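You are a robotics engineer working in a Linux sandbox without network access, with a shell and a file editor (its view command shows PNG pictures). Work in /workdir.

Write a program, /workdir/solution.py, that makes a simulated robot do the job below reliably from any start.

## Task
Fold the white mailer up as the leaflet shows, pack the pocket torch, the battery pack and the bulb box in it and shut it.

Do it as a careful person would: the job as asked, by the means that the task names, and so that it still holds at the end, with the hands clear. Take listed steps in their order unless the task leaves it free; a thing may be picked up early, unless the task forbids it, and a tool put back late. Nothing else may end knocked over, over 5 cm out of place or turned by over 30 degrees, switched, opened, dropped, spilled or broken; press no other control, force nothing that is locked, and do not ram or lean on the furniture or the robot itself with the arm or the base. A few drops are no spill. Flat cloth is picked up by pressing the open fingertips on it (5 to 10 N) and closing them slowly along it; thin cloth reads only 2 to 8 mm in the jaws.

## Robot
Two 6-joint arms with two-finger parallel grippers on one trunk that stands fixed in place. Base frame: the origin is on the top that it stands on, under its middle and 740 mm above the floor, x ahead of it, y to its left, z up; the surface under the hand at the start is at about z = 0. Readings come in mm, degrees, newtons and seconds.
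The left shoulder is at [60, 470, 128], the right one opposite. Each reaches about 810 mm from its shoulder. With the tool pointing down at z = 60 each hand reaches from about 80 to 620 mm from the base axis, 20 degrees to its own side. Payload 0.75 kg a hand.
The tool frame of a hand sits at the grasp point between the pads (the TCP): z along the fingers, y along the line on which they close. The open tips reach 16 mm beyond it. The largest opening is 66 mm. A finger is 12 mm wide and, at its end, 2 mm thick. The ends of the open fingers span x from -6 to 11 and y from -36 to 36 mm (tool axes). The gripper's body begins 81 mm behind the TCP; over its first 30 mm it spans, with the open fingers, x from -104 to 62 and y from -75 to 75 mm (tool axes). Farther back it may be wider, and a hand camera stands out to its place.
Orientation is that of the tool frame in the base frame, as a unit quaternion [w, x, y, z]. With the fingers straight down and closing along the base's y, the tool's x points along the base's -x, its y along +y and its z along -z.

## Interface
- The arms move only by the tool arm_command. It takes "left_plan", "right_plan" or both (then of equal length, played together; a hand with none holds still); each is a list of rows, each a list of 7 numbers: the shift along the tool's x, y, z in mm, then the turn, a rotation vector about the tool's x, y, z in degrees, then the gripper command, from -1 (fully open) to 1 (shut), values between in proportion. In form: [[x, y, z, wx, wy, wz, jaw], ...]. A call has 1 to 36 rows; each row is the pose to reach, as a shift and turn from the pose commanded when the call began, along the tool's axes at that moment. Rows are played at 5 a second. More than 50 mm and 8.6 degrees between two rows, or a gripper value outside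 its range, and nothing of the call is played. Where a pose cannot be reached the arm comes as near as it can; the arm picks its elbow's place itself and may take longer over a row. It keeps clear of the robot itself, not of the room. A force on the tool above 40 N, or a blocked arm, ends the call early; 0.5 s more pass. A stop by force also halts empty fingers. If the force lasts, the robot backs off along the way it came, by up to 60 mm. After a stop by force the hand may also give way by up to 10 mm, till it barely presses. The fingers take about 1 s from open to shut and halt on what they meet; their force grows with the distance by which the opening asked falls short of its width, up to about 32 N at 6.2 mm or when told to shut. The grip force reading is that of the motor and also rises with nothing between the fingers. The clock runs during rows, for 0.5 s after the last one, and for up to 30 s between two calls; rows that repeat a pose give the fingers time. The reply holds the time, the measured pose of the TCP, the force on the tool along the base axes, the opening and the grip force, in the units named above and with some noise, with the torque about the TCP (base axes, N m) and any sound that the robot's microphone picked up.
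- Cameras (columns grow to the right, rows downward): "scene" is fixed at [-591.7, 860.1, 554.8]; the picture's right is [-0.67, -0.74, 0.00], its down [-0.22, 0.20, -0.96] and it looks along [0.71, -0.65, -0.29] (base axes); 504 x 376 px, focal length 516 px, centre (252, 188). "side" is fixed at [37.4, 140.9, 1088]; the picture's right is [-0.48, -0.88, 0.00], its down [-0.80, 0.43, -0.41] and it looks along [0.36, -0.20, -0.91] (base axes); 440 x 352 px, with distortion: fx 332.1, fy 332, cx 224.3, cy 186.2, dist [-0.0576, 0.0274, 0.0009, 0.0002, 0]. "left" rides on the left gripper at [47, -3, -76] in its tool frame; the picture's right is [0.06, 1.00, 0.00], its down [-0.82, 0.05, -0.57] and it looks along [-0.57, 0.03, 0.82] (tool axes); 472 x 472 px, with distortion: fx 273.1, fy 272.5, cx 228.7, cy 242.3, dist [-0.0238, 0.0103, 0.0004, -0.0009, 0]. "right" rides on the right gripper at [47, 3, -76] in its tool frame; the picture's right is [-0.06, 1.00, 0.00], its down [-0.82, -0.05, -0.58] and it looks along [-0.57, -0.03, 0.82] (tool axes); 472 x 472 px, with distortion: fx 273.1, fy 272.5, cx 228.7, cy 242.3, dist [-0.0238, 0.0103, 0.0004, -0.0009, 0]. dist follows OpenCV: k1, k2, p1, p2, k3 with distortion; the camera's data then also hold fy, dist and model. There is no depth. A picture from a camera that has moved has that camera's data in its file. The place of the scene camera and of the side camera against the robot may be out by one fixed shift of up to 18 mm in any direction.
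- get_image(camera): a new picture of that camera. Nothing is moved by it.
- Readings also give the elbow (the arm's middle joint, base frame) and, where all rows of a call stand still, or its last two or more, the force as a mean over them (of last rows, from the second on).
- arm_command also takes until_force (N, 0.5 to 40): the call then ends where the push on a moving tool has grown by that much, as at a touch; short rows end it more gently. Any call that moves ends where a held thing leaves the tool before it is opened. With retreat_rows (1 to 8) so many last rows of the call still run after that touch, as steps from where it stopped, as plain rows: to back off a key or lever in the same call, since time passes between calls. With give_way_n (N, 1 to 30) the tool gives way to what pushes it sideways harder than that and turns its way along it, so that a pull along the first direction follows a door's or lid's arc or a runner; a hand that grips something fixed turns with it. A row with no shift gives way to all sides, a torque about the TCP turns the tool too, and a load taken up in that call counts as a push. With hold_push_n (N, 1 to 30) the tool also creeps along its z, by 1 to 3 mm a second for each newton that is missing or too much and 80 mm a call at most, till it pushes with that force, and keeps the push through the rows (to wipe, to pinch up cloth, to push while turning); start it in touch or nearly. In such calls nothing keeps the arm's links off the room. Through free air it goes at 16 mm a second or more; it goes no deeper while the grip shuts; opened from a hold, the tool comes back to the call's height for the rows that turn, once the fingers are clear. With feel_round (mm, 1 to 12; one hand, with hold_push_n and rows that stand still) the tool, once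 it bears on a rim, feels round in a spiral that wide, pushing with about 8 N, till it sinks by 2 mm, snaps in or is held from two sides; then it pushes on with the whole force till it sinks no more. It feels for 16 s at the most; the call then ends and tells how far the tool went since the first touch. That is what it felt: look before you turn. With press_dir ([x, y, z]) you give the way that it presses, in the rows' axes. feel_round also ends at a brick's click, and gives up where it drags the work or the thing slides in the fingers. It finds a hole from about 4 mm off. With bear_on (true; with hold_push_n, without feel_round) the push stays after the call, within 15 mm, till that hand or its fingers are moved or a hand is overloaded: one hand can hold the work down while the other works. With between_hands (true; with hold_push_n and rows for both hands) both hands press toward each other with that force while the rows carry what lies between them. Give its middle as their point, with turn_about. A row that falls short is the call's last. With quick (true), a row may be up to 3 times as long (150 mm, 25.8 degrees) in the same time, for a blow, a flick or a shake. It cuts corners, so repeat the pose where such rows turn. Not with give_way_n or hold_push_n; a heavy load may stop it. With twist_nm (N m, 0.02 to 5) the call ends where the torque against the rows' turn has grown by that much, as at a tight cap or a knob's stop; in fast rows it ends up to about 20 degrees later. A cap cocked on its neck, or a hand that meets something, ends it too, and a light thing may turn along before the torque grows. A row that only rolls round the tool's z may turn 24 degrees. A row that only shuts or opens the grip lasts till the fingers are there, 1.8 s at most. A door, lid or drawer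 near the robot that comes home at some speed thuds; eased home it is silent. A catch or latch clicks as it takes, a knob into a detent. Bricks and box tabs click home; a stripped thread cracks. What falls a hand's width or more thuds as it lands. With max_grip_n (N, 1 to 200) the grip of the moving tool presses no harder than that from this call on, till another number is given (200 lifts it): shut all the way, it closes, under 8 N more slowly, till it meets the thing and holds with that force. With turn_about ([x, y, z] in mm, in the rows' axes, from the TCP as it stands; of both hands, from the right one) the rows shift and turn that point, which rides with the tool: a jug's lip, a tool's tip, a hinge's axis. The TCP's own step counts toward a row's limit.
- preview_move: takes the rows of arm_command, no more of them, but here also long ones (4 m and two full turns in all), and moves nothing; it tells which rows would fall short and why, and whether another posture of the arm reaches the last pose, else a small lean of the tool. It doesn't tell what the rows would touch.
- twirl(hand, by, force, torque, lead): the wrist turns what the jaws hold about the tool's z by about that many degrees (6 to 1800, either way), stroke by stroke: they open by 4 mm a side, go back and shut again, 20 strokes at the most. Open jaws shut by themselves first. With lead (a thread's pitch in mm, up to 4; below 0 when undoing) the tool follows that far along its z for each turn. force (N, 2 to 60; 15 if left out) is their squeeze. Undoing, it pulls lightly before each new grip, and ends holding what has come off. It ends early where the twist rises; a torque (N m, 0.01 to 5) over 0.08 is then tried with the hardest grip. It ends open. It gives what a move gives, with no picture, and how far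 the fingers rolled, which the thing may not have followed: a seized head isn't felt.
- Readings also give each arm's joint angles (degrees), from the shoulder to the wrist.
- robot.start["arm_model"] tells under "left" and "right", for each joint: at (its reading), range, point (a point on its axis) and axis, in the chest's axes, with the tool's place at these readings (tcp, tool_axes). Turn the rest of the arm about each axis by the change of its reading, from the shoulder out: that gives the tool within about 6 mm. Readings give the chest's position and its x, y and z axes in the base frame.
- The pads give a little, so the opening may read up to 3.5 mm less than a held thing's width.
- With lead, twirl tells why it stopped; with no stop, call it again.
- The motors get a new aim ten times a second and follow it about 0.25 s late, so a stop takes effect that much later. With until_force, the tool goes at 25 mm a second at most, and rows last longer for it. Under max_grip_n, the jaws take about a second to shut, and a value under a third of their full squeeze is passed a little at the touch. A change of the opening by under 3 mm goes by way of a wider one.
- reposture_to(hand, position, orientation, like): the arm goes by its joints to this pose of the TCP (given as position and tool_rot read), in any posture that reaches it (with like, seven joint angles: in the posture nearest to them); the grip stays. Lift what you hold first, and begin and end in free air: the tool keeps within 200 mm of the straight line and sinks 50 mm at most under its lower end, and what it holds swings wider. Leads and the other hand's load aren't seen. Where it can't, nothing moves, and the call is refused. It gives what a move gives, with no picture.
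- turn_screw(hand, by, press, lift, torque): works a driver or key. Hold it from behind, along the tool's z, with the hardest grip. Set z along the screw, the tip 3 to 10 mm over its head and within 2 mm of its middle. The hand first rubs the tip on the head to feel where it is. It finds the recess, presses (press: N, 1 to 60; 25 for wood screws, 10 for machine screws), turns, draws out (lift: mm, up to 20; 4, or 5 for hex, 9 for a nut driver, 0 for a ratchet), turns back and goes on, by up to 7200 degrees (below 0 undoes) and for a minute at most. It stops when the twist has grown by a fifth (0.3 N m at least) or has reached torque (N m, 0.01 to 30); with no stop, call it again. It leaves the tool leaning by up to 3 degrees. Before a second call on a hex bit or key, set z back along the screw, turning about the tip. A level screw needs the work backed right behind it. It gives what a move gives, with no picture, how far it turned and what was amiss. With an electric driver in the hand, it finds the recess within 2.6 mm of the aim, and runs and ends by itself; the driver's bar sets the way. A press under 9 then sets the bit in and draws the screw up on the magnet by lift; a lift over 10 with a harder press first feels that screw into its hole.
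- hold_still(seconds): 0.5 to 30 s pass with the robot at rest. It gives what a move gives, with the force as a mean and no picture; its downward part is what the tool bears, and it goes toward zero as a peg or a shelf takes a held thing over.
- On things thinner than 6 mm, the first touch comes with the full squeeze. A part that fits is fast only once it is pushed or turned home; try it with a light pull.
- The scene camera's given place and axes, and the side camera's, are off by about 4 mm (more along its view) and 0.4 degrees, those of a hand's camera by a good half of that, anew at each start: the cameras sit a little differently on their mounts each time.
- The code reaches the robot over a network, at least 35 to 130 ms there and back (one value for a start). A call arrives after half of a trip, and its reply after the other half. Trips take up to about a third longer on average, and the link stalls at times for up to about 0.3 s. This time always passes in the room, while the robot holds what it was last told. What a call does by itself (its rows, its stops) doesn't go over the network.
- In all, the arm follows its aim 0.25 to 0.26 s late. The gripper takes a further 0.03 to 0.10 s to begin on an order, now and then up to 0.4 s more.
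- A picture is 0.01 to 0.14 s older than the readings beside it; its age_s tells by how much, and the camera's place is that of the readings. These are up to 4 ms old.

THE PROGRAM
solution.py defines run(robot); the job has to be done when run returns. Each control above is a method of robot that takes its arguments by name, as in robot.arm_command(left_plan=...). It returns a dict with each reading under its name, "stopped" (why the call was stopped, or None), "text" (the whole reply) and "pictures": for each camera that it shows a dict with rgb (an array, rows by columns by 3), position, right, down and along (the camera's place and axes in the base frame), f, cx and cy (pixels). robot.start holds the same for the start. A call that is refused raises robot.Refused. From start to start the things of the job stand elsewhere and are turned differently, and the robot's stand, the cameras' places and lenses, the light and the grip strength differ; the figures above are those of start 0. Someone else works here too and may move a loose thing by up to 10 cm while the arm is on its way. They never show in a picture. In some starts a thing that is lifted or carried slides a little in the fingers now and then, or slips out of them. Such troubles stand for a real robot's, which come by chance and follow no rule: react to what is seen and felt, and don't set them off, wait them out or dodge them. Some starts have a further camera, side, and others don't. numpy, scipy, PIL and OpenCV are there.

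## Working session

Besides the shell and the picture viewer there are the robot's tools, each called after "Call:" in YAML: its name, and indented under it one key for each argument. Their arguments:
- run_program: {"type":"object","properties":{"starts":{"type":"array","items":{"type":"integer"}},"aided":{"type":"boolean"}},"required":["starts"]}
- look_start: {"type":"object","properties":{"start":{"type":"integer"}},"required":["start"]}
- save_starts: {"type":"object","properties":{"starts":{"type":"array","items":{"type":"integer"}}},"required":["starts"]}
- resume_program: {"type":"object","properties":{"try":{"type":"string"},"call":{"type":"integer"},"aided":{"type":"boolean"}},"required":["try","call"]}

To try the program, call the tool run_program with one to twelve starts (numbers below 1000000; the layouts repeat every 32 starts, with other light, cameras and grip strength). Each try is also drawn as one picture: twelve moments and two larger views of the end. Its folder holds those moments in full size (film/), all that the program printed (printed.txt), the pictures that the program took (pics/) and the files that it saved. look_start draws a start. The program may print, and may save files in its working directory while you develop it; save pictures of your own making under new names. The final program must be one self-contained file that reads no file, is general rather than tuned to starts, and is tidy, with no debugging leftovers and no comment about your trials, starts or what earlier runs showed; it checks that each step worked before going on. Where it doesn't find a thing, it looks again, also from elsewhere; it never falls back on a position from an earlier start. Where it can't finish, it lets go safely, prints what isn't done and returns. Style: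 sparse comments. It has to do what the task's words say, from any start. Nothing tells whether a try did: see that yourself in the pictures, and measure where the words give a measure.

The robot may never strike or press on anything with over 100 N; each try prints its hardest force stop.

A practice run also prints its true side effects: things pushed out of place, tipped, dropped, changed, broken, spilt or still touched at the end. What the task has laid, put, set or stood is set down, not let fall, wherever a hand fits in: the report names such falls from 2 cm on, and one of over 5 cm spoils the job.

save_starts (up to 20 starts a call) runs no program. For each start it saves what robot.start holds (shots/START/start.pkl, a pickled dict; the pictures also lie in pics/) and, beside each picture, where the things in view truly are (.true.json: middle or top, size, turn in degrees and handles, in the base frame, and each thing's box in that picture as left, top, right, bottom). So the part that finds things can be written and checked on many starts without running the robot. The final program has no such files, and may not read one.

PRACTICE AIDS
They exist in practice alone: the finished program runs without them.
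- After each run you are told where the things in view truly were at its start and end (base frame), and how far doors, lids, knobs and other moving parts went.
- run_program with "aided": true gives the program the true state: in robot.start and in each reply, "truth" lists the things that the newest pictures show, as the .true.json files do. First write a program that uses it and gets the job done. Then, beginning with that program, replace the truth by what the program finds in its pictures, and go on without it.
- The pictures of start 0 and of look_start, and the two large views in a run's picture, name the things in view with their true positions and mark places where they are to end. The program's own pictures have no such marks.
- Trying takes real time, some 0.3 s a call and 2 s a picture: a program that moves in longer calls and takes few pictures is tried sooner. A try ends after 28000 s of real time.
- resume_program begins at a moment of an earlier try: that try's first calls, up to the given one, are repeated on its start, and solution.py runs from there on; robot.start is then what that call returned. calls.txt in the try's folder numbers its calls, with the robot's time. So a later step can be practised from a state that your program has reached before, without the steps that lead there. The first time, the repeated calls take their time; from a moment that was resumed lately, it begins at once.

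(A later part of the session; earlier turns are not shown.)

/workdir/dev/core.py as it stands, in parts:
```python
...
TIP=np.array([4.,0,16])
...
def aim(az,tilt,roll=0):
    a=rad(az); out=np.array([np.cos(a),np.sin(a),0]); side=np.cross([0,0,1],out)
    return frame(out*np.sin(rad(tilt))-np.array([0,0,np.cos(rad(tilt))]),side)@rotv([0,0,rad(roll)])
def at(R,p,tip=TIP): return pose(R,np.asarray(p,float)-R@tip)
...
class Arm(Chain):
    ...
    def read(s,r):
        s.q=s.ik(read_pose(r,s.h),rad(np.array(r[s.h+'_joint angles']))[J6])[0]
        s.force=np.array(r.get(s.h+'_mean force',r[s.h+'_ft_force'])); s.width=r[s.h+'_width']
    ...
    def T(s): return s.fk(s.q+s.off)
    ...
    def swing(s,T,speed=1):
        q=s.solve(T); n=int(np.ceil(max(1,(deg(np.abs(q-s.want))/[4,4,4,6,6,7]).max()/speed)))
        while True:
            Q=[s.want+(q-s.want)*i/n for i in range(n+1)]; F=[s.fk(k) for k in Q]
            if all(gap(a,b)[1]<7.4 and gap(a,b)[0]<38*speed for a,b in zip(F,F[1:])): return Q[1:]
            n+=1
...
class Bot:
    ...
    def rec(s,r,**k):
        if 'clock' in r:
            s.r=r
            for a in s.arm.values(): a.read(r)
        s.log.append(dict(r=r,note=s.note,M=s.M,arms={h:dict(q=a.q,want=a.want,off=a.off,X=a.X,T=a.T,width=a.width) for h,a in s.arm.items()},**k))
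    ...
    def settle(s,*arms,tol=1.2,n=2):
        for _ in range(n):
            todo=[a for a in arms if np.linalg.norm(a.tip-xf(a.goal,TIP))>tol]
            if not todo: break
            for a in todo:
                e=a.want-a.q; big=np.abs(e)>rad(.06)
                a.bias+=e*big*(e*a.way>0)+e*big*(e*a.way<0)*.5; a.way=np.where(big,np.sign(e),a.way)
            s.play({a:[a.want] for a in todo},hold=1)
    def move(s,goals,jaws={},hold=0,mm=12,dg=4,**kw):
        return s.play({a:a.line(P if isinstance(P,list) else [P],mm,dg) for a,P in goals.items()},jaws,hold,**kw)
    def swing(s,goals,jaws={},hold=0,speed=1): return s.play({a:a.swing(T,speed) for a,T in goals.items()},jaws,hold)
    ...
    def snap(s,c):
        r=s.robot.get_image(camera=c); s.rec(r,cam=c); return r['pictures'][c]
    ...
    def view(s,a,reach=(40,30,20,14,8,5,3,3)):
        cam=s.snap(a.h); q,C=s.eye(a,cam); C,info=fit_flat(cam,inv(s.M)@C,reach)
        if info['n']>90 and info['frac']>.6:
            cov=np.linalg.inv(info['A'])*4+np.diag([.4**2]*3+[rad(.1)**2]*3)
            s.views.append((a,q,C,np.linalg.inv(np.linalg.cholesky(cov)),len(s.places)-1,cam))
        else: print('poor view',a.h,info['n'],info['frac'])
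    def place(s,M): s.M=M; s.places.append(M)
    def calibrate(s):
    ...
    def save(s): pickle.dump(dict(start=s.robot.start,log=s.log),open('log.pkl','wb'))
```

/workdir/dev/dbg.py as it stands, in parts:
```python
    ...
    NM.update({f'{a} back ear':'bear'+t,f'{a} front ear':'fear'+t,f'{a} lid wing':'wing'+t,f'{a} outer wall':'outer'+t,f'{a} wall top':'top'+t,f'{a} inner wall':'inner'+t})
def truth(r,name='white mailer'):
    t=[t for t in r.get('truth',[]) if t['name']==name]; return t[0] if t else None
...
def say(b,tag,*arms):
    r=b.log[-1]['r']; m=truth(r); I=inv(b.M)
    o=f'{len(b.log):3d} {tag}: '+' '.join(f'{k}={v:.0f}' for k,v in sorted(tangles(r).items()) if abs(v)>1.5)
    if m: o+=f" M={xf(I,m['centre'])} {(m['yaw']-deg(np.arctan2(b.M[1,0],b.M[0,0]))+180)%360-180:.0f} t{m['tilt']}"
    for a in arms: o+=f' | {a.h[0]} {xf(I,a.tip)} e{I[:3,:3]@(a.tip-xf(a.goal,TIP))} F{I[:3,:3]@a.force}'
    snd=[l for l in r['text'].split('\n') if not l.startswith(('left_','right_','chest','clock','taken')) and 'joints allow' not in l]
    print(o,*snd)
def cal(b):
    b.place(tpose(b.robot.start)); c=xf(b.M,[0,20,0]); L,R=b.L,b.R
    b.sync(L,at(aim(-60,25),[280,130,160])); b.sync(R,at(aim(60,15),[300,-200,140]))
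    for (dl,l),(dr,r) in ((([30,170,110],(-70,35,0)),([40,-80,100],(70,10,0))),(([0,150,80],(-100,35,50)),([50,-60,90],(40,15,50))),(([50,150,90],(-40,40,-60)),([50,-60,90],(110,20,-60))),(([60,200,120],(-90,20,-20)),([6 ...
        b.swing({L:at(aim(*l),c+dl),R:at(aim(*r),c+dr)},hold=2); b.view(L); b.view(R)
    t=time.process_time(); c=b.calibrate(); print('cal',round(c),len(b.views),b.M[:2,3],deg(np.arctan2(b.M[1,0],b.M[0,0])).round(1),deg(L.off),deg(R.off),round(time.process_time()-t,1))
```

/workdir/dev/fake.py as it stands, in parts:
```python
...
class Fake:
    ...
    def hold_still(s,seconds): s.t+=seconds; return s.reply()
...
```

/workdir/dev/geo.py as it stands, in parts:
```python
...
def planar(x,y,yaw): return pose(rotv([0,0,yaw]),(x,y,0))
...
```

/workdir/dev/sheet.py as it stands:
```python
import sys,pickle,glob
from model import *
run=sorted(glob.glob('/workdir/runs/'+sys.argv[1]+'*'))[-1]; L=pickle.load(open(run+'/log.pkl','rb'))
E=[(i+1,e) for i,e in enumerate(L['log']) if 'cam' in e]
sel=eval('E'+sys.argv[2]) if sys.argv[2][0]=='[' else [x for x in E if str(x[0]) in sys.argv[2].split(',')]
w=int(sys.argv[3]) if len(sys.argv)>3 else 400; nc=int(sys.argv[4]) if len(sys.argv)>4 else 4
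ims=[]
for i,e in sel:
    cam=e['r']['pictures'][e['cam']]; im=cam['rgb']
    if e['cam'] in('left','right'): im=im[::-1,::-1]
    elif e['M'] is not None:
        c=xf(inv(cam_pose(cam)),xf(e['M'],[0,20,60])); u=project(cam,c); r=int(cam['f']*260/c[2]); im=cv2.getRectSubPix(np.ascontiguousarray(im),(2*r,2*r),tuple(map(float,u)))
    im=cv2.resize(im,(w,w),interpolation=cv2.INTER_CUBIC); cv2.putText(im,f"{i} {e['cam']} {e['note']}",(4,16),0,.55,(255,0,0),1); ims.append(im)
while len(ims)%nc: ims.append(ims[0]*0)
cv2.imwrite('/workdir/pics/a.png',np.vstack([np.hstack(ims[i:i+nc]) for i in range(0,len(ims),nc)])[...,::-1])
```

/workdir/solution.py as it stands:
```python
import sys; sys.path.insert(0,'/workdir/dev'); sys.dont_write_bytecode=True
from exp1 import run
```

```bash
cd /workdir/dev; cat ../runs/009*/printed.txt; python3 sheet.py 009 '[8:]' 360 5
```

```text
cal 12 8 [ 211.  -131.9] -93.4 [-0.6 -0.5  0.3  1.5 -0.   3.8] [ 1.3 -0.1 -0.3 -1.8 -1.6  2.4] 0.3
 16 above:  M=[-0.8 -2.   2. ] -1 t0 | l [-231.6   -0.9   25.2] e[ 0.4 -0.9  0.2] F[ 5.1  2.7 -0.9] | r [-20.3   1.   30.5] e[-0.3  1.   0.5] F[ 0.3  0.7 -4. ]
 17 z6:  M=[-0.8 -2.   2. ] -1 t0 | l [-231.3    0.3    5.3] e[ 0.7  0.3 -0.7] F[-0.4 -0.3  2.6] | r [-19.9   0.1   8.4] e[ 0.1  0.1 -0.6] F[-0.4  0.2  2.5]
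 18 z3:  M=[-0.8 -2.   2. ] -1 t0 | l [-231.3    0.1    2.6] e[ 0.7  0.1 -0.4] F[1.  0.7 2.9] | r [-20.3  -0.2   5.8] e[-0.3 -0.2 -0.2] F[-0.7  0.7  2.1]
 19 z0:  M=[-1.8 -2.1  2. ] -1 t0 | l [-231.8   -0.3    0.7] e[ 0.2 -0.3  0.7] F[-2.8  0.2 10.5] | r [-21.5  -0.4   4.7] e[-1.5 -0.4  1.7] F[0.3 0.1 6.5]
 20 z-3:  M=[-2.8 -2.2  2. ] -1 t0 | l [-231.8   -0.3    0.7] e[ 0.2 -0.3  3.7] F[-6.1 -0.6 15.5] | r [-22.6   0.1   4.6] e[-2.6  0.1  4.6] F[ 3.1 -0.1 10. ]
 21 z-6:  M=[-3.9 -1.2  2. ] -1 t0 | l [-231.8   -0.3    0.6] e[ 0.2 -0.3  6.6] F[-9.7 -2.9 21.5] | r [-24.1   0.8   4.2] e[-4.1  0.8  7.2] F[ 4.9 -0.9 15.1]
 24 x-224:  M=[-4.9 -1.3  2. ] -1 t0 | l [-227.     0.4    0.8] e[-3.   0.4  1.8] F[-10.9  -4.3   8.5] | r [-24.2   0.8   4.2] e[-4.2  0.8  7.2] F[ 5.3 -1.1 16.4]
 25 x-219:  M=[-4.9 -1.3  2. ] -1 t0 | l [-223.8    1.2    0.7] e[-4.8  1.2  1.7] F[-15.4  -5.   11.6] | r [-24.2   0.8   4.2] e[-4.2  0.8  7.2] F[ 4.6 -0.9 16.6]
 26 x-215:  M=[-3.9 -1.2  2. ] -1 t0 | l [-223.3    2.1    0.7] e[-8.3  2.1  1.7] F[-21.1  -6.4  14.9] | r [-24.1   0.9   4.2] e[-4.1  0.9  7.2] F[ 6.9 -1.1 17. ]
 27 x-211:  M=[-2.9 -1.2  2. ] -1 t0 | l [-221.5    3.8    0.7] e[-10.5   3.8   1.7] F[-23.8  -5.9  17.5] | r [-23.4   1.3   4.4] e[-3.4  1.3  7.4] F[ 9.3 -0.6 17.3]
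 29 a3:  M=[-1.9 -1.1  2. ] -1 t0 | l [-221.3    3.9    1.4] e[-10.1   3.9  -5. ] F[-9.2 -1.  -3.2] | r [-23.3   1.4   4.4] e[-3.3  1.4  7.4] F[ 8.1 -1.4 17.3]
 30 a6: outer-=2 M=[-1.9 -1.1  2. ] -1 t0 | l [-221.4    4.1    6.4] e[-10.8   4.1  -6.5] F[-8.5  0.6 -4.2] | r [-23.3   1.4   4.4] e[-3.3  1.4  7.4] F[ 6.5 -0.6 17.1]
 31 a10: inner-=6 top-=6 M=[-1.9 -1.1  2. ] -1 t0 | l [-219.9    4.    14.7] e[-10.4   4.   -6.7] F[-9.1 -1.  -2.9] | r [-23.3   1.4   4.4] e[-3.3  1.4  7.4] F[ 6.1 -2.3 16.9]
 34 a20:  M=[-2.9 -1.2  2. ] -1 t0 | l [-204.3    0.3   41.5] e[-0.5  0.3 -0.6] F[-1.7  1.  -3.8] | r [-23.4   1.5   4.4] e[-3.4  1.5  7.4] F[ 5.6 -1.6 17.2]
 35 a30:  M=[-2.9 -1.2  2. ] -1 t0 | l [-195.2    0.1   60.8] e[-0.4  0.1 -0.7] F[-0.5  0.9 -3.4] | r [-23.4   1.5   4.4] e[-3.4  1.5  7.4] F[ 5.7 -1.7 15.8]
 38 a45:  M=[-2.9 -1.2  2. ] -1 t0 | l [-176.    -0.1   86.3] e[-0.8 -0.1 -0.7] F[-5.8 -2.  -0.4] | r [-23.5   1.5   4.4] e[-3.5  1.5  7.4] F[ 5.7 -0.7 15.7]
 39 a60:  M=[-2.9 -1.2  2. ] -1 t0 | l [-149.7   -0.6  106. ] e[ 0.1 -0.6 -0.6] F[-6.3 -1.3 -1. ] | r [-23.6   1.5   4.4] e[-3.6  1.5  7.4] F[ 5.5 -0.7 15.8]
 43 off:  M=[-2.9 -1.2  2. ] -1 t0 | l [-240.1   -1.6  119.5] e[-0.1 -1.6 -0.5] F[ 5.2  2.1 -0. ] | r [-23.8   1.6   4.4] e[-3.8  1.6  7.4] F[ 5.6 -1.1 15.7]
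 45 10s:  M=[-2.9 -0.2  2. ] -1 t0
```

View /workdir/pics/a.png

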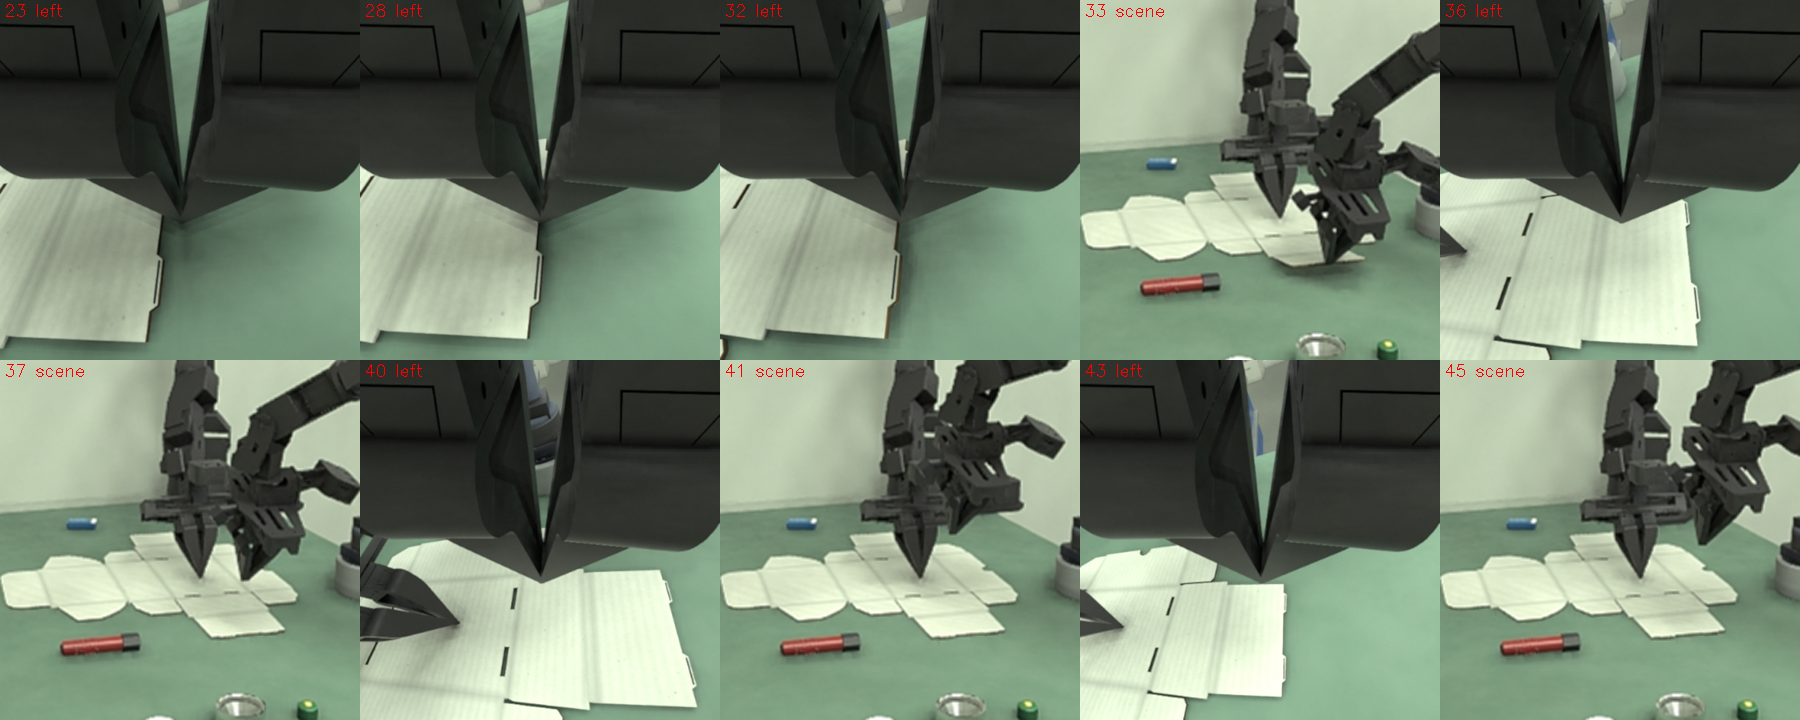

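```bash
cd /workdir/dev; python3 - <<'E'
s=open('dbg.py').read()
s=s.replace("    print(o,*snd)","    out(o,*snd)").replace("print('cal'","out('cal'")
s=s.replace("def truth(","def out(*a):\n    with open('dbg.txt','a') as f: print(*a,file=f)\ndef truth(",1)
s=s.replace("f' | {a.h[0]} {xf(I,a.tip)} e{I[:3,:3]@(a.tip-xf(a.goal,TIP))} F{I[:3,:3]@a.force}'","f' | {a.h[0]} {S(xf(I,a.tip))} e{S(I[:3,:3]@(a.tip-xf(a.goal,TIP)))} F{S(I[:3,:3]@a.force)}'").replace("M={xf(I,m['centre'])}","M={S(xf(I,m['centre']))}")
s+="def S(v): return '('+','.join(str(int(round(x))) for x in v)+')'\n"
open('dbg.py','w').write(s)
E
cat > exp1.py <<'E'
from dbg import *
def drag(b,a,goal,grab=(0,40)):
    M=b.M; Rg=M[:3,:3].T@aim(60,0,0); p=[*grab,0]
    G=lambda M,z:M@at(Rg,[*grab,z])
    b.swing({a:G(M,25)},{a:-1}); b.settle(a); b.move({a:G(M,1)},mm=6); say(b,'press',a)
    b.move({a:G(goal,1)},mm=10,dg=3,hold=1); say(b,'dragged',a); b.move({a:G(goal,80)})
def run(robot):
    b=Bot(robot); L,R=b.L,b.R
    try:
        cal(b); b.swing({L:at(aim(-60,20),[280,200,150])})
        M=planar(190,-30,rad(-90)); drag(b,R,M); b.place(M); b.view(R); say(b,'after')
        b.swing({L:M@at(aim(0,25),[-150,0,80])},hold=1); b.view(L); b.calibrate(); M=b.M; say(b,'cal')
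        RH=aim(180,20,0); RL=aim(0,18,90)
        b.swing({R:M@at(RH,[50,0,30]),L:M@at(RL,[-232,0,25])},{R:1,L:1}); b.settle(L,R)
        b.move({R:M@at(RH,[50,0,0]),L:M@at(RL,[-226,0,.5])},mm=6); say(b,'down',L,R); b.snap('left')
        for x,z in ((-215,0),(-213,10),(-208,20),(-200,25),(-185,28),(-160,30),(-135,30)):
            b.move({L:M@at(RL,[x,0,z])},mm=4); say(b,f'{x},{z}',L)
            if x in(-200,-160): b.snap('left'); b.snap('scene')
        for A in (60,90,110,130,150):
            P=lambda a:M@at(aim(0,18+a/12,90),[-88.3-50*np.cos(rad(a))-6*np.sin(rad(a)),0,50*np.sin(rad(a))-6*np.cos(rad(a))])
            b.move({L:[P(a) for a in range(40,A+1,10)]},mm=10); b.snap('scene'); say(b,f'a{A}',L)
            b.move({L:[P(a) for a in range(A,19,-10)]},mm=10,hold=2); say(b,'  back',L)
        b.snap('left'); b.rec(robot.hold_still(seconds=10)); say(b,'10s'); b.rec(robot.hold_still(seconds=20)); say(b,'30s')
    finally: b.save()
E
python3 fake.py exp1 22
```

```text
time 107 calls 54
```

Call:
run_program:
  starts: [22]
  aided: true

```text
start 22: the program ran to its end; ended at 110 s after 55 calls; force stops 0; side effects: mailer is still touched; picture: runs/010_start22/film.png
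truly, at the start (base frame, mm): white mailer middle [209.0, -131.0, 2.0], turned -94.0 degrees; pocket torch middle [409.0, 81.0, 9.0], turned 174.0 degrees; white mailer inside top [213.0, -131.0, 3.0], turned -94.0 degrees; battery pack middle [303.0, -429.0, 8.0], turned 161.0 degrees; bulb box middle [581.0, -428.0, 8.0], turned 178.0 degrees; lens disc middle [408.0, 435.0, 9.0], turned -90.0 degrees; reflector cup middle [328.0, 435.0, 12.0], turned -90.0 degrees; driver block middle [503.0, 440.0, 13.0], turned -90.0 degrees; lens disc middle [408.0, 360.0, 9.0], turned -90.0 degrees; alloy thumb nut middle [483.0, 380.0, 9.0], turned 90.0 degrees; reflector cup middle [328.0, 360.0, 12.0], turned -90.0 degrees; lamp module middle [258.0, 435.0, 8.0], turned -90.0 degrees; lamp module middle [258.0, 360.0, 8.0], turned -90.0 degrees; lens disc middle [408.0, 285.0, 9.0], turned -90.0 degrees; alloy thumb nut middle [533.0, 335.0, 9.0], turned 90.0 degrees; reflector cup middle [328.0, 285.0, 12.0], turned -90.0 degrees
truly, at the end (base frame, mm): white mailer middle [209.0, -95.0, 2.0], turned -94.0 degrees; pocket torch middle [409.0, 81.0, 9.0], turned 174.0 degrees; white mailer inside top [213.0, -95.0, 3.0], turned -94.0 degrees; battery pack middle [303.0, -429.0, 8.0], turned 161.0 degrees; bulb box middle [581.0, -428.0, 8.0], turned 178.0 degrees; white mailer left wall top middle [221.0, 60.0, 2.0], turned to 0.5 degrees (shut 90.0, open 0.0); white mailer left outer wall middle [219.0, 25.0, 2.0], turned to 0.1 degrees (shut 90.0, open 0.0); white mailer left inner wall middle [224.0, 94.0, 2.0], turned to 0.1 degrees (shut 90.0, open 0.0); white mailer right outer wall middle [200.0, -215.0, 2.0], turned to 0.1 degrees (shut 90.0, open 0.0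); white mailer left front ear middle [135.0, 19.0, 2.0], turned to 0.1 degrees (shut 90.0, open 0.0); white mailer front wall middle [126.0, -88.0, 2.0], turned to 0.2 degrees (shut 90.0, open 0.0); white mailer right front ear middle [118.0, -196.0, 2.0], turned to 0.0 degrees (shut 90.0, open 0.0); white mailer left back ear middle [300.0, 6.0, 2.0], turned to 0.3 degrees (shut 90.0, open 0.0); white mailer back wall middle [293.0, -101.0, 2.0], turned to 0.0 degrees (shut 90.0, open 0.0); white mailer right back ear middle [283.0, -209.0, 2.0], turned to 0.1 degrees (shut 90.0, open 0.0); white mailer right wall top middle [197.0, -249.0, 2.0], turned to -0.0 degrees (shut 90.0, open 0.0)
truly, parts that move: white mailer left inner wall turns from 90 (shut) to 0 (open) degrees: 0 at the start, -0.7 to 7 on the way, 0.1 at the end; white mailer left wall top turns from 90 (shut) to 0 (open) degrees: 0 at the start, -0.5 to 5.7 on the way, 0.5 at the end; white mailer left outer wall turns from 90 (shut) to 0 (open) degrees: -0 at the start, -0 to 3.3 on the way, 0.1 at the end; white mailer left back ear turns from 90 (shut) to 0 (open) degrees: 0 at the start, 0 to 0.3 on the way, 0.3 at the end; white mailer left lid wing turns from 90 (shut) to 0 (open) degrees: 0 at the start, 0 to 0 on the way, 0 at the end; white mailer left front ear turns from 90 (shut) to 0 (open) degrees: -0 at the start, -0 to 0.1 on the way, 0.1 at the end; white mailer right back ear turns from 90 (shut) to 0 (open) degrees: 0 at the start, 0 to 0.1 on the way, 0.1 at the end; white mailer back wall turns from 90 (shut) to 0 (open) degrees: -0 at the start, -0 to 0.1 on the way, 0 at the end
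poor view right 18 0.13846153846153847
```

```bash
cd /workdir/dev; cat ../runs/010*/dbg.txt; python3 sheet.py 010 '[10:]' 300 6
```

```text
cal 11 8 [ 210.8 -131.9] -93.4 [-0.6 -0.5  0.3  1.6  0.   3.8] [ 1.3 -0.2 -0.3 -1.8 -1.6  2.4] 0.3
 17 press:  M=(-1,-2,2) -1 t0 | r (0,40,3) e(0,0,2) F(0,1,8)
 18 dragged:  M=(-39,-8,2) 0 t0 | r (-103,13,2) e(0,0,1) F(5,0,0)
 20 after:  M=(63,15,2) -3 t0
 22 cal:  M=(-4,-4,2) -0 t0
 25 down:  M=(-6,-3,2) -0 t0 | l (-227,0,1) e(-1,0,0) F(-2,0,6) | r (49,1,4) e(-1,1,4) F(4,-1,13)
 27 -215,0:  M=(-6,-2,2) -1 t0 | l (-223,2,1) e(-8,2,1) F(-20,-4,15)
 28 -213,10: outer-=2 M=(-6,-3,2) -1 t0 | l (-223,2,4) e(-10,2,-6) F(-8,0,-5)
 29 -208,20: outer-=3 top-=2 M=(-5,-2,2) -1 t0 | l (-223,2,11) e(-15,2,-9) F(-13,-1,-3)
 30 -200,25: inner-=7 top-=6 M=(-4,-2,2) -1 t0 | l (-220,4,15) e(-20,4,-10) F(-23,-4,3)
 33 -185,28:  M=(0,1,2) -1 t0 | l (-185,0,28) e(0,0,0) F(-5,-3,0)
 34 -160,30:  M=(-1,1,2) -1 t0 | l (-160,0,30) e(0,0,0) F(-6,-3,1)
 37 -135,30:  M=(-1,1,2) -1 t0 | l (-135,0,31) e(0,0,1) F(-5,-1,0)
 39 a60:  M=(-1,1,2) -1 t0 | l (-119,0,39) e(-1,0,-1) F(-1,0,-3)
 40   back:  M=(-1,1,2) -1 t0 | l (-136,-1,12) e(1,-1,1) F(1,0,2)
 42 a90:  M=(-1,1,2) -1 t0 | l (-94,-1,51) e(0,-1,1) F(-6,-2,0)
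 43   back:  M=(-1,1,2) -1 t0 | l (-137,0,13) e(0,0,1) F(0,0,2)
 45 a110:  M=(-1,1,2) -1 t0 | l (-77,-1,50) e(0,-1,1) F(-5,-3,1)
 46   back:  M=(-1,1,2) -1 t0 | l (-137,-1,12) e(1,-1,0) F(1,0,2)
 48 a130:  M=(-1,1,2) -1 t0 | l (-60,-1,43) e(0,-1,1) F(-6,-2,1)
 49   back:  M=(-1,1,2) -1 t0 | l (-137,0,12) e(0,0,0) F(1,0,2)
 51 a150:  M=(-1,1,2) -1 t0 | l (-47,-1,32) e(1,-1,2) F(-6,-3,1)
 52   back:  M=(-2,1,2) -1 t0 | l (-137,0,12) e(1,0,1) F(1,0,2)
 54 10s:  M=(-2,1,2) -1 t0
 55 30s:  M=(-2,1,2) -1 t0
```

View /workdir/pics/a.png

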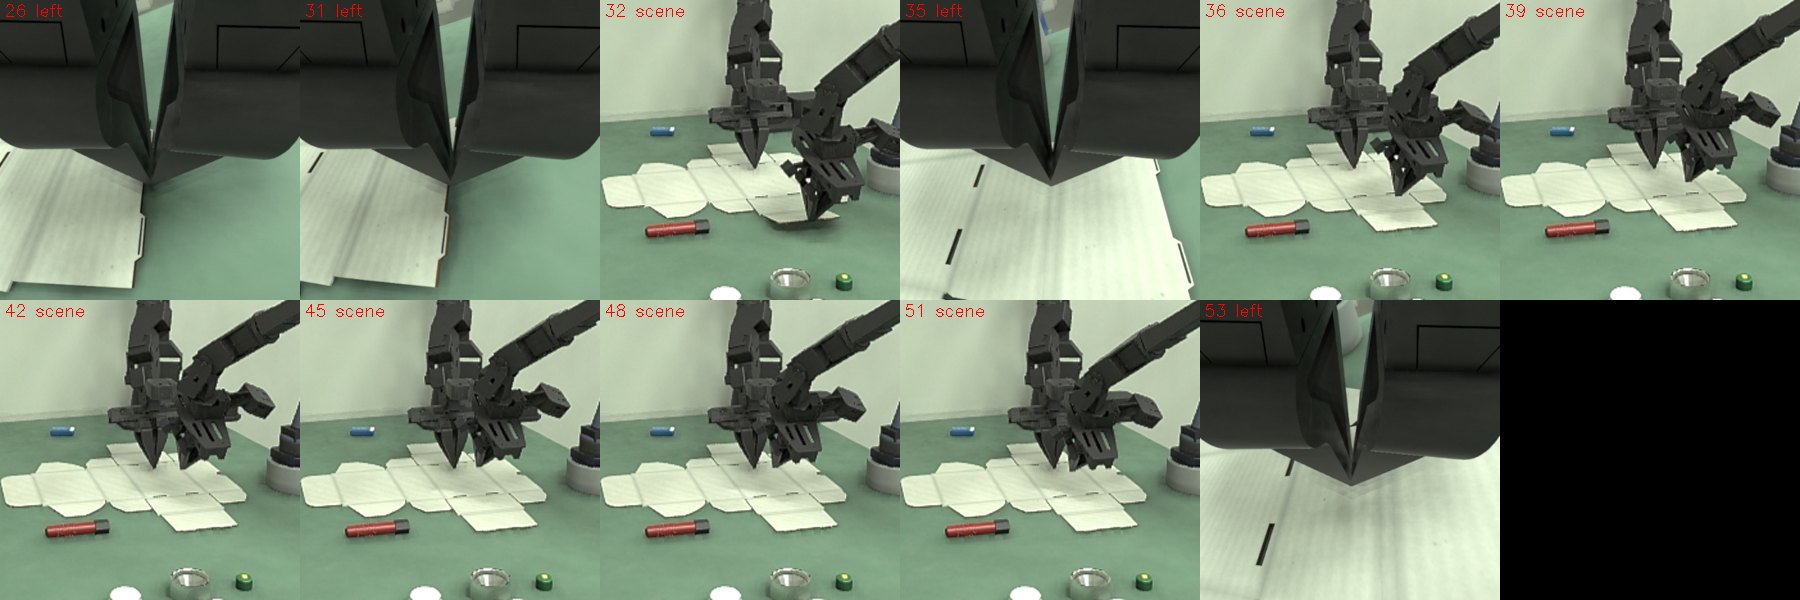

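```bash
cd /workdir; ls; ls dev runs; wc -l dev/*.py; cat mk.sh; nproc; free -g
```

```text
dev
mk.sh
pics
runs
shots
solution.py
start0
tbl.py
tbl2.py
tbl3.py
dev:
bot0.py
cal.pkl
core.py
dbg.py
exp1.py
exp_cal.py
exp_trk.py
fake.py
geo.py
model.py
sheet.py
t1.py
t2.py
t3.py
t4.py
t5.py
t6.py
t7.py
t8.py
tmpl.npy
tmpl.py

runs:
004_start0
005_start22
005_start23
005_start7
006_start22
006_start7
007_start22
007_start7
008_start22
009_start22
010_start22
   37 dev/bot0.py
  136 dev/core.py
   25 dev/dbg.py
   24 dev/exp1.py
   27 dev/exp_cal.py
   36 dev/exp_trk.py
   34 dev/fake.py
   59 dev/geo.py
   85 dev/model.py
   15 dev/sheet.py
    9 dev/t1.py
   13 dev/t2.py
   23 dev/t3.py
   37 dev/t4.py
   27 dev/t5.py
   28 dev/t6.py
   18 dev/t7.py
   42 dev/t8.py
   31 dev/tmpl.py
  706 total
#!/bin/bash
cat > /workdir/solution.py <<EOF
import sys; sys.path.insert(0,'/workdir/dev'); sys.dont_write_bytecode=True
from $1 import run
EOF
2
               total        used        free      shared  buff/cache   available
Mem:               3           0           3           0           0           3
Swap:              0           0           0
```

```bash
cd /workdir/dev; cat geo.py model.py
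```

```text
import numpy as np, cv2
from scipy.spatial.transform import Rotation as Rot
rad, deg = np.radians, np.degrees
def unit(v):
    v=np.asarray(v,float); return v/np.linalg.norm(v)
def rotv(v): return cv2.Rodrigues(np.asarray(v,float))[0]
def logr(R): return Rot.from_matrix(R).as_rotvec()
def pose(R=None,p=(0,0,0)):
    T=np.eye(4); T[:3,3]=p
    if R is not None: T[:3,:3]=R
    return T
def inv(T): return pose(T[:3,:3].T,-T[:3,:3].T@T[:3,3])
def xf(T,P): return np.asarray(P,float)@T[:3,:3].T+T[:3,3]
def about(point,axis,a):
    R=rotv(np.asarray(axis,float)*a); point=np.asarray(point,float); return pose(R,point-R@point)
def planar(x,y,yaw): return pose(rotv([0,0,yaw]),(x,y,0))
def blend(A,B,t): return pose(A[:3,:3]@rotv(t*logr(A[:3,:3].T@B[:3,:3])),A[:3,3]+t*(B[:3,3]-A[:3,3]))
def gap(A,B): return np.linalg.norm(A[:3,3]-B[:3,3]),deg(np.linalg.norm(logr(A[:3,:3].T@B[:3,:3])))
def delta(A,B): return np.r_[B[:3,3]-A[:3,3],logr(B[:3,:3]@A[:3,:3].T)]
def frame(z,y):
    z=unit(z); y=unit(np.asarray(y,float)-z*np.dot(y,z)); return np.stack([np.cross(y,z),y,z],1)
def read_pose(r,h):
    w,x,y,z=r[h+'_tool_rot']; return pose(Rot.from_quat([x,y,z,w]).as_matrix(),r[h+'_position'])
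J6=[0,1,3,4,5,6]
def Rz(a): return np.array([[np.cos(a),-np.sin(a),0],[np.sin(a),np.cos(a),0],[0,0,1]])
def Ry(a): return np.array([[np.cos(a),0,np.sin(a)],[0,1,0],[-np.sin(a),0,np.cos(a)]])
def wrap(a): return (a+np.pi)%(2*np.pi)-np.pi
class Chain:
    UPPER=np.array([59.55,0,300.]); FORE=300.; HAND=199.7
    def __init__(s,start,h):
        m=start['arm_model'][h]
        s.at=rad(np.array(m['at']))[J6]; s.lim=rad(np.array(m['range']))[J6]
        s.root=np.array(m['point'][1])+np.round(start['chest position']); s.sg=np.sign(m['axis'][0][2])
    def links(s,q):
        A=Rz(s.sg*q[0]); B=A@Ry(q[1]); C=B@Ry(q[2]); D=C@Rz(s.sg*q[3]); E=D@Ry(q[4]); R=E@Rz(s.sg*q[5])
        e=s.root+B@s.UPPER; w=e+C[:,2]*s.FORE
        return pose(R,w+R[:,2]*s.HAND),np.array([s.root,s.root,e,e+C[:,2]*200,w,w+R[:,2]*105]),np.array([s.sg*A[:,2],A[:,1],A[:,1],s.sg*C[:,2],D[:,1],s.sg*R[:,2]])
    def fk(s,q): return s.links(q)[0]
    def jac(s,q):
        T,p,a=s.links(q); return T,np.vstack([np.cross(a,T[:3,3]-p).T,a.T])
    def ik(s,T,near):
        w=T[:3,3]-T[:3,2]*s.HAND-s.root; az=np.arctan2(w[1],w[0]); d=np.linalg.norm(w); u=np.linalg.norm(s.UPPER); lean=np.arctan2(s.UPPER[0],s.UPPER[2])
        bend=np.arccos(np.clip((d*d-u*u-s.FORE**2)/(2*u*s.FORE),-1,1))
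        q2=np.arccos(w[2]/d)-np.arctan2(s.FORE*np.sin(bend),u+s.FORE*np.cos(bend))-lean; q3=bend+lean
        W=(Rz(az)@Ry(q2+q3)).T@T[:3,:3]; q5=np.arccos(np.clip(W[2,2],-1,1)); q4=np.arctan2(W[1,2],W[0,2]); q6=np.arctan2(W[2,1],-W[2,0])
        opts=[np.array([s.sg*az,q2,q3,wrap(s.sg*q4+k*np.pi),q5*(1-2*k),wrap(s.sg*q6+k*np.pi)]) for k in (0,1)]
        over=lambda q:deg(np.maximum(q-s.lim[:,1],s.lim[:,0]-q).clip(0).sum())
        q=min(opts,key=lambda q:abs(q[3]-near[3])+abs(q[4]-near[4]))
        return q,max(0,d-u-s.FORE+3)+over(q)
def project(cam,Pc):
    z=np.maximum(Pc[...,2],1e-3); x=Pc[...,0]/z; y=Pc[...,1]/z
    k=cam.get('dist',np.zeros(5)); r2=np.minimum(x*x+y*y,3); g=1+k[0]*r2+k[1]*r2*r2+k[4]*r2**3
    return np.stack([cam['f']*(x*g+2*k[2]*x*y+k[3]*(r2+2*x*x))+cam['cx'],cam.get('fy',cam['f'])*(y*g+k[2]*(r2+2*y*y)+2*k[3]*x*y)+cam['cy']],-1)
def rays(cam,uv):
    K=np.array([[cam['f'],0,cam['cx']],[0,cam.get('fy',cam['f']),cam['cy']],[0,0,1]])
    xy=cv2.undistortPoints(np.asarray(uv,float).reshape(-1,1,2),K,np.asarray(cam.get('dist',np.zeros(5)),float)).reshape(-1,2)
    return np.c_[xy,np.ones(len(xy))]
def cam_pose(cam):
    U,_,V=np.linalg.svd(np.stack([cam['right'],cam['down'],cam['along']],1)); return pose(U@V,cam['position'])
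from geo import *
from scipy.ndimage import map_coordinates, gaussian_filter
TH=3.0
def mirror(P): return [(-x,y) for x,y in P[::-1]]
def arc(cx,cy,r,a0,a1,n=5): return [(cx+r*np.cos(a),cy+r*np.sin(a)) for a in rad(np.linspace(a0,a1,n))]
def make_panels():
    P={}
    P['base']=(None,None,None,[(-88.3,-52.5),(88.3,-52.5),(88.3,52.5),(-88.3,52.5)])
    P['front']=('base',(0,-52.5),(-1,0),[(-85,-115),*arc(0,-115,11,180,0,7),(85,-115),(85,-52.5),(-85,-52.5)])
    P['back']=('base',(0,52.5),(1,0),[(-85,52.5),(85,52.5),(85,115.5),(-85,115.5)])
    P['lid']=('back',(0,115.5),(1,0),[(-77,115.5),(77,115.5),(77,217.2),(-77,217.2)])
    half=[(72,217.2),*arc(50,252,22,0,90)]
    P['tuck']=('lid',(0,217.2),(1,0),half+mirror(half))
    ear=[(85,56.3),(130,56.3),(133,59.5),(133,97.3),(109,111),(85,113.2)]
    side={'bear':('back',85,ear),'fear':('front',85,[(x,-y) for x,y in ear[::-1]]),
      'wing':('lid',77,[(77,118.4),(86,119.5),(97,124.4),(109,133.8),(120,145.8),(130.8,161),(130.8,191),(77,210.5)]),
      'outer':('base',88.3,[(88.3,-53.2),(151.3,-53.2),(151.3,53.2),(88.3,53.2)]),
      'top':('outer',151.2,[(151.2,-49),(158.3,-49),(158.3,49),(151.2,49)]),
      'inner':('top',158.3,[(158.3,-49),(219,-46.3),(219,46.3),(158.3,49)])}
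    for s,t in ((1,'+'),(-1,'-')):
        for n,(par,x,poly) in side.items():
            P[n+t]=(par+t if par in side else par,(s*x,0),(0,-s),poly if s>0 else mirror(poly))
    return {n:(a,b,c,np.array(d,float)) for n,(a,b,c,d) in P.items()}
PANELS=make_panels()
SLOTS=[np.array([(x-2.3,y-11.5),(x-2.3,y+11.5),(x+2.3,y+11.5),(x+2.3,y-11.5)]) for x in(-81.7,81.7) for y in(-27.6,27.6)]
def frames(ang):
    F={}
    for n,(par,pv,ax,_) in PANELS.items():
        F[n]=np.eye(4) if par is None else F[par]@about((*pv,TH/2),(*ax,0),rad(ang.get(n,0)))
    return F
def inside(poly,xy):
    a=poly;b=np.roll(poly,-1,0); x=xy[:,None,0];y=xy[:,None,1]
    with np.errstate(all='ignore'):
        return (((a[:,1]>y)!=(b[:,1]>y))&(x<a[:,0]+(y-a[:,1])*(b[:,0]-a[:,0])/(b[:,1]-a[:,1]))).sum(1)%2==1
def make_edges(step=4):
    out=[]
    for k,(n,(_,_,_,poly)) in enumerate(PANELS.items()):
        for ring in [poly]+(SLOTS if n=='base' else []):
            for j,(a,b) in enumerate(zip(ring,np.roll(ring,-1,0))):
                L=np.linalg.norm(b-a); t=(b-a)/L; m=max(1,int(L/step))
                for i in range(m): out.append((k,*(a+(b-a)*(i+.5)/m),t[1],-t[0]))
    E=np.array(out); probe=E[:,1:3]+E[:,3:5]*.5
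    crease=np.any([inside(p[3],probe) for p in PANELS.values()],0)&~np.any([inside(s,probe) for s in SLOTS],0)
    return E[:,0].astype(int),E[:,1:3],E[:,3:5],crease
EP,EXY,EN,ECREASE=make_edges()
def finger_mask(rgb):
    g=cv2.GaussianBlur(rgb.astype(np.float32),(0,0),1)
    dark=((g.max(2)<95)&(g[...,1]<1.17*g[...,0]+4)).astype(np.uint8)
    dark=cv2.morphologyEx(dark,cv2.MORPH_OPEN,np.ones((11,11),np.uint8))
    return cv2.dilate(dark,np.ones((11,11),np.uint8))>0
def fit_flat(cam,C,reach=(24,14,8,5,3,3),mask=None,prior=(30,6)):
    """C: camera pose in mailer frame"""
    g=gaussian_filter(cam['rgb'][...,0].astype(np.float32),.7); H,W=g.shape
    mask=finger_mask(cam['rgb']) if mask is None else mask
    P=np.c_[EXY,np.full(len(EXY),TH)][~ECREASE]; N=np.c_[EN,np.zeros(len(EN))][~ECREASE]; Tn=np.cross([0,0,1],N)
    C0=C
    for R in reach:
        I=inv(C); Pc=xf(I,P); uv=project(cam,Pc); t=project(cam,xf(I,P+Tn*.5))-uv; t/=np.linalg.norm(t,axis=1)[:,None]+1e-9
        n=np.c_[t[:,1],-t[:,0]]; n*=np.sign(((project(cam,xf(I,P+N*.5))-uv)*n).sum(1))[:,None]
        ok=(Pc[:,2]>20)&(uv.min(1)>3)&(uv[:,0]<W-4)&(uv[:,1]<H-4)
        s=np.arange(-R-1,R+1.01,.5); S=uv[ok,None]+n[ok,None]*s[:,None]
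        pr=map_coordinates(g,[S[...,1],S[...,0]],order=1,mode='nearest'); bad=map_coordinates(mask,[S[...,1],S[...,0]],order=0,mode='constant',cval=1)
        d=(pr[:,:-4]-pr[:,4:])*~bad[:,2:-2]; sc=np.minimum(d,60)+.2*d
        j=np.clip((sc*(1-.5*(s[2:-2]/R)**2)).argmax(1),1,d.shape[1]-2); i=np.arange(len(j))
        a,b,c=d[i,j-1],d[i,j],d[i,j+1]; off=s[2:-2][j]+.5*np.clip((a-c)/(2*(a-2*b+c)-1e-6),-1,1)
        good=(b>25)&(a>0)&(c>0); idx=np.where(ok)[0][good]; tgt=((uv[idx]*n[idx]).sum(1)+off[good])
        if len(idx)<15: return C,dict(n=0,rms=9,frac=0)
        for _ in range(3):
            f=lambda C:(project(cam,xf(inv(C),P[idx]))*n[idx]).sum(1)-tgt
            r=f(C); J=np.stack([(f(nudge(C,e*h))-r)/h for e,h in zip(np.eye(6),[.1]*3+[1e-3]*3)],1)
            w=1/(1+(r/(R/5))**2); Wp=np.diag([1/prior[0]**2]*3+[1/rad(prior[1])**2]*3)*(R/2)**2
            A=J.T@(J*w[:,None]); C=nudge(C,-np.linalg.solve(A+Wp,J.T@(w*r)+Wp@delta(C0,C)))
    r=f(C); fine=np.abs(r)<1
    seen=ok.copy(); seen[ok]=~bad[:,len(s)//2]
    return C,dict(n=int(fine.sum()),frac=fine.sum()/seen.sum(),rms=r[fine].std(),A=A,idx=idx,r=r,P=P,N=N,n2=n)
def nudge(C,d): return pose(rotv(d[3:])@C[:3,:3],C[:3,3]+d[:3])
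def draw(cam,C,ang={},k=2,img=None,col=(255,0,0)):
    im=cv2.resize(cam['rgb'],None,fx=k,fy=k,interpolation=cv2.INTER_CUBIC) if img is None else img
    F=list(frames(ang).values())
    for i,T in enumerate(F):
        I=inv(C)@T; z=TH if xf(inv(I),[0,0,0])[2]>0 else 0
        Pc=xf(I,np.c_[EXY[EP==i],np.full((EP==i).sum(),z)])
        for u,v in project(cam,Pc[Pc[:,2]>10]):
            if abs(u)+abs(v)<3000: cv2.circle(im,(int((u+.5)*k),int((v+.5)*k)),1,col,-1)
    return im
```

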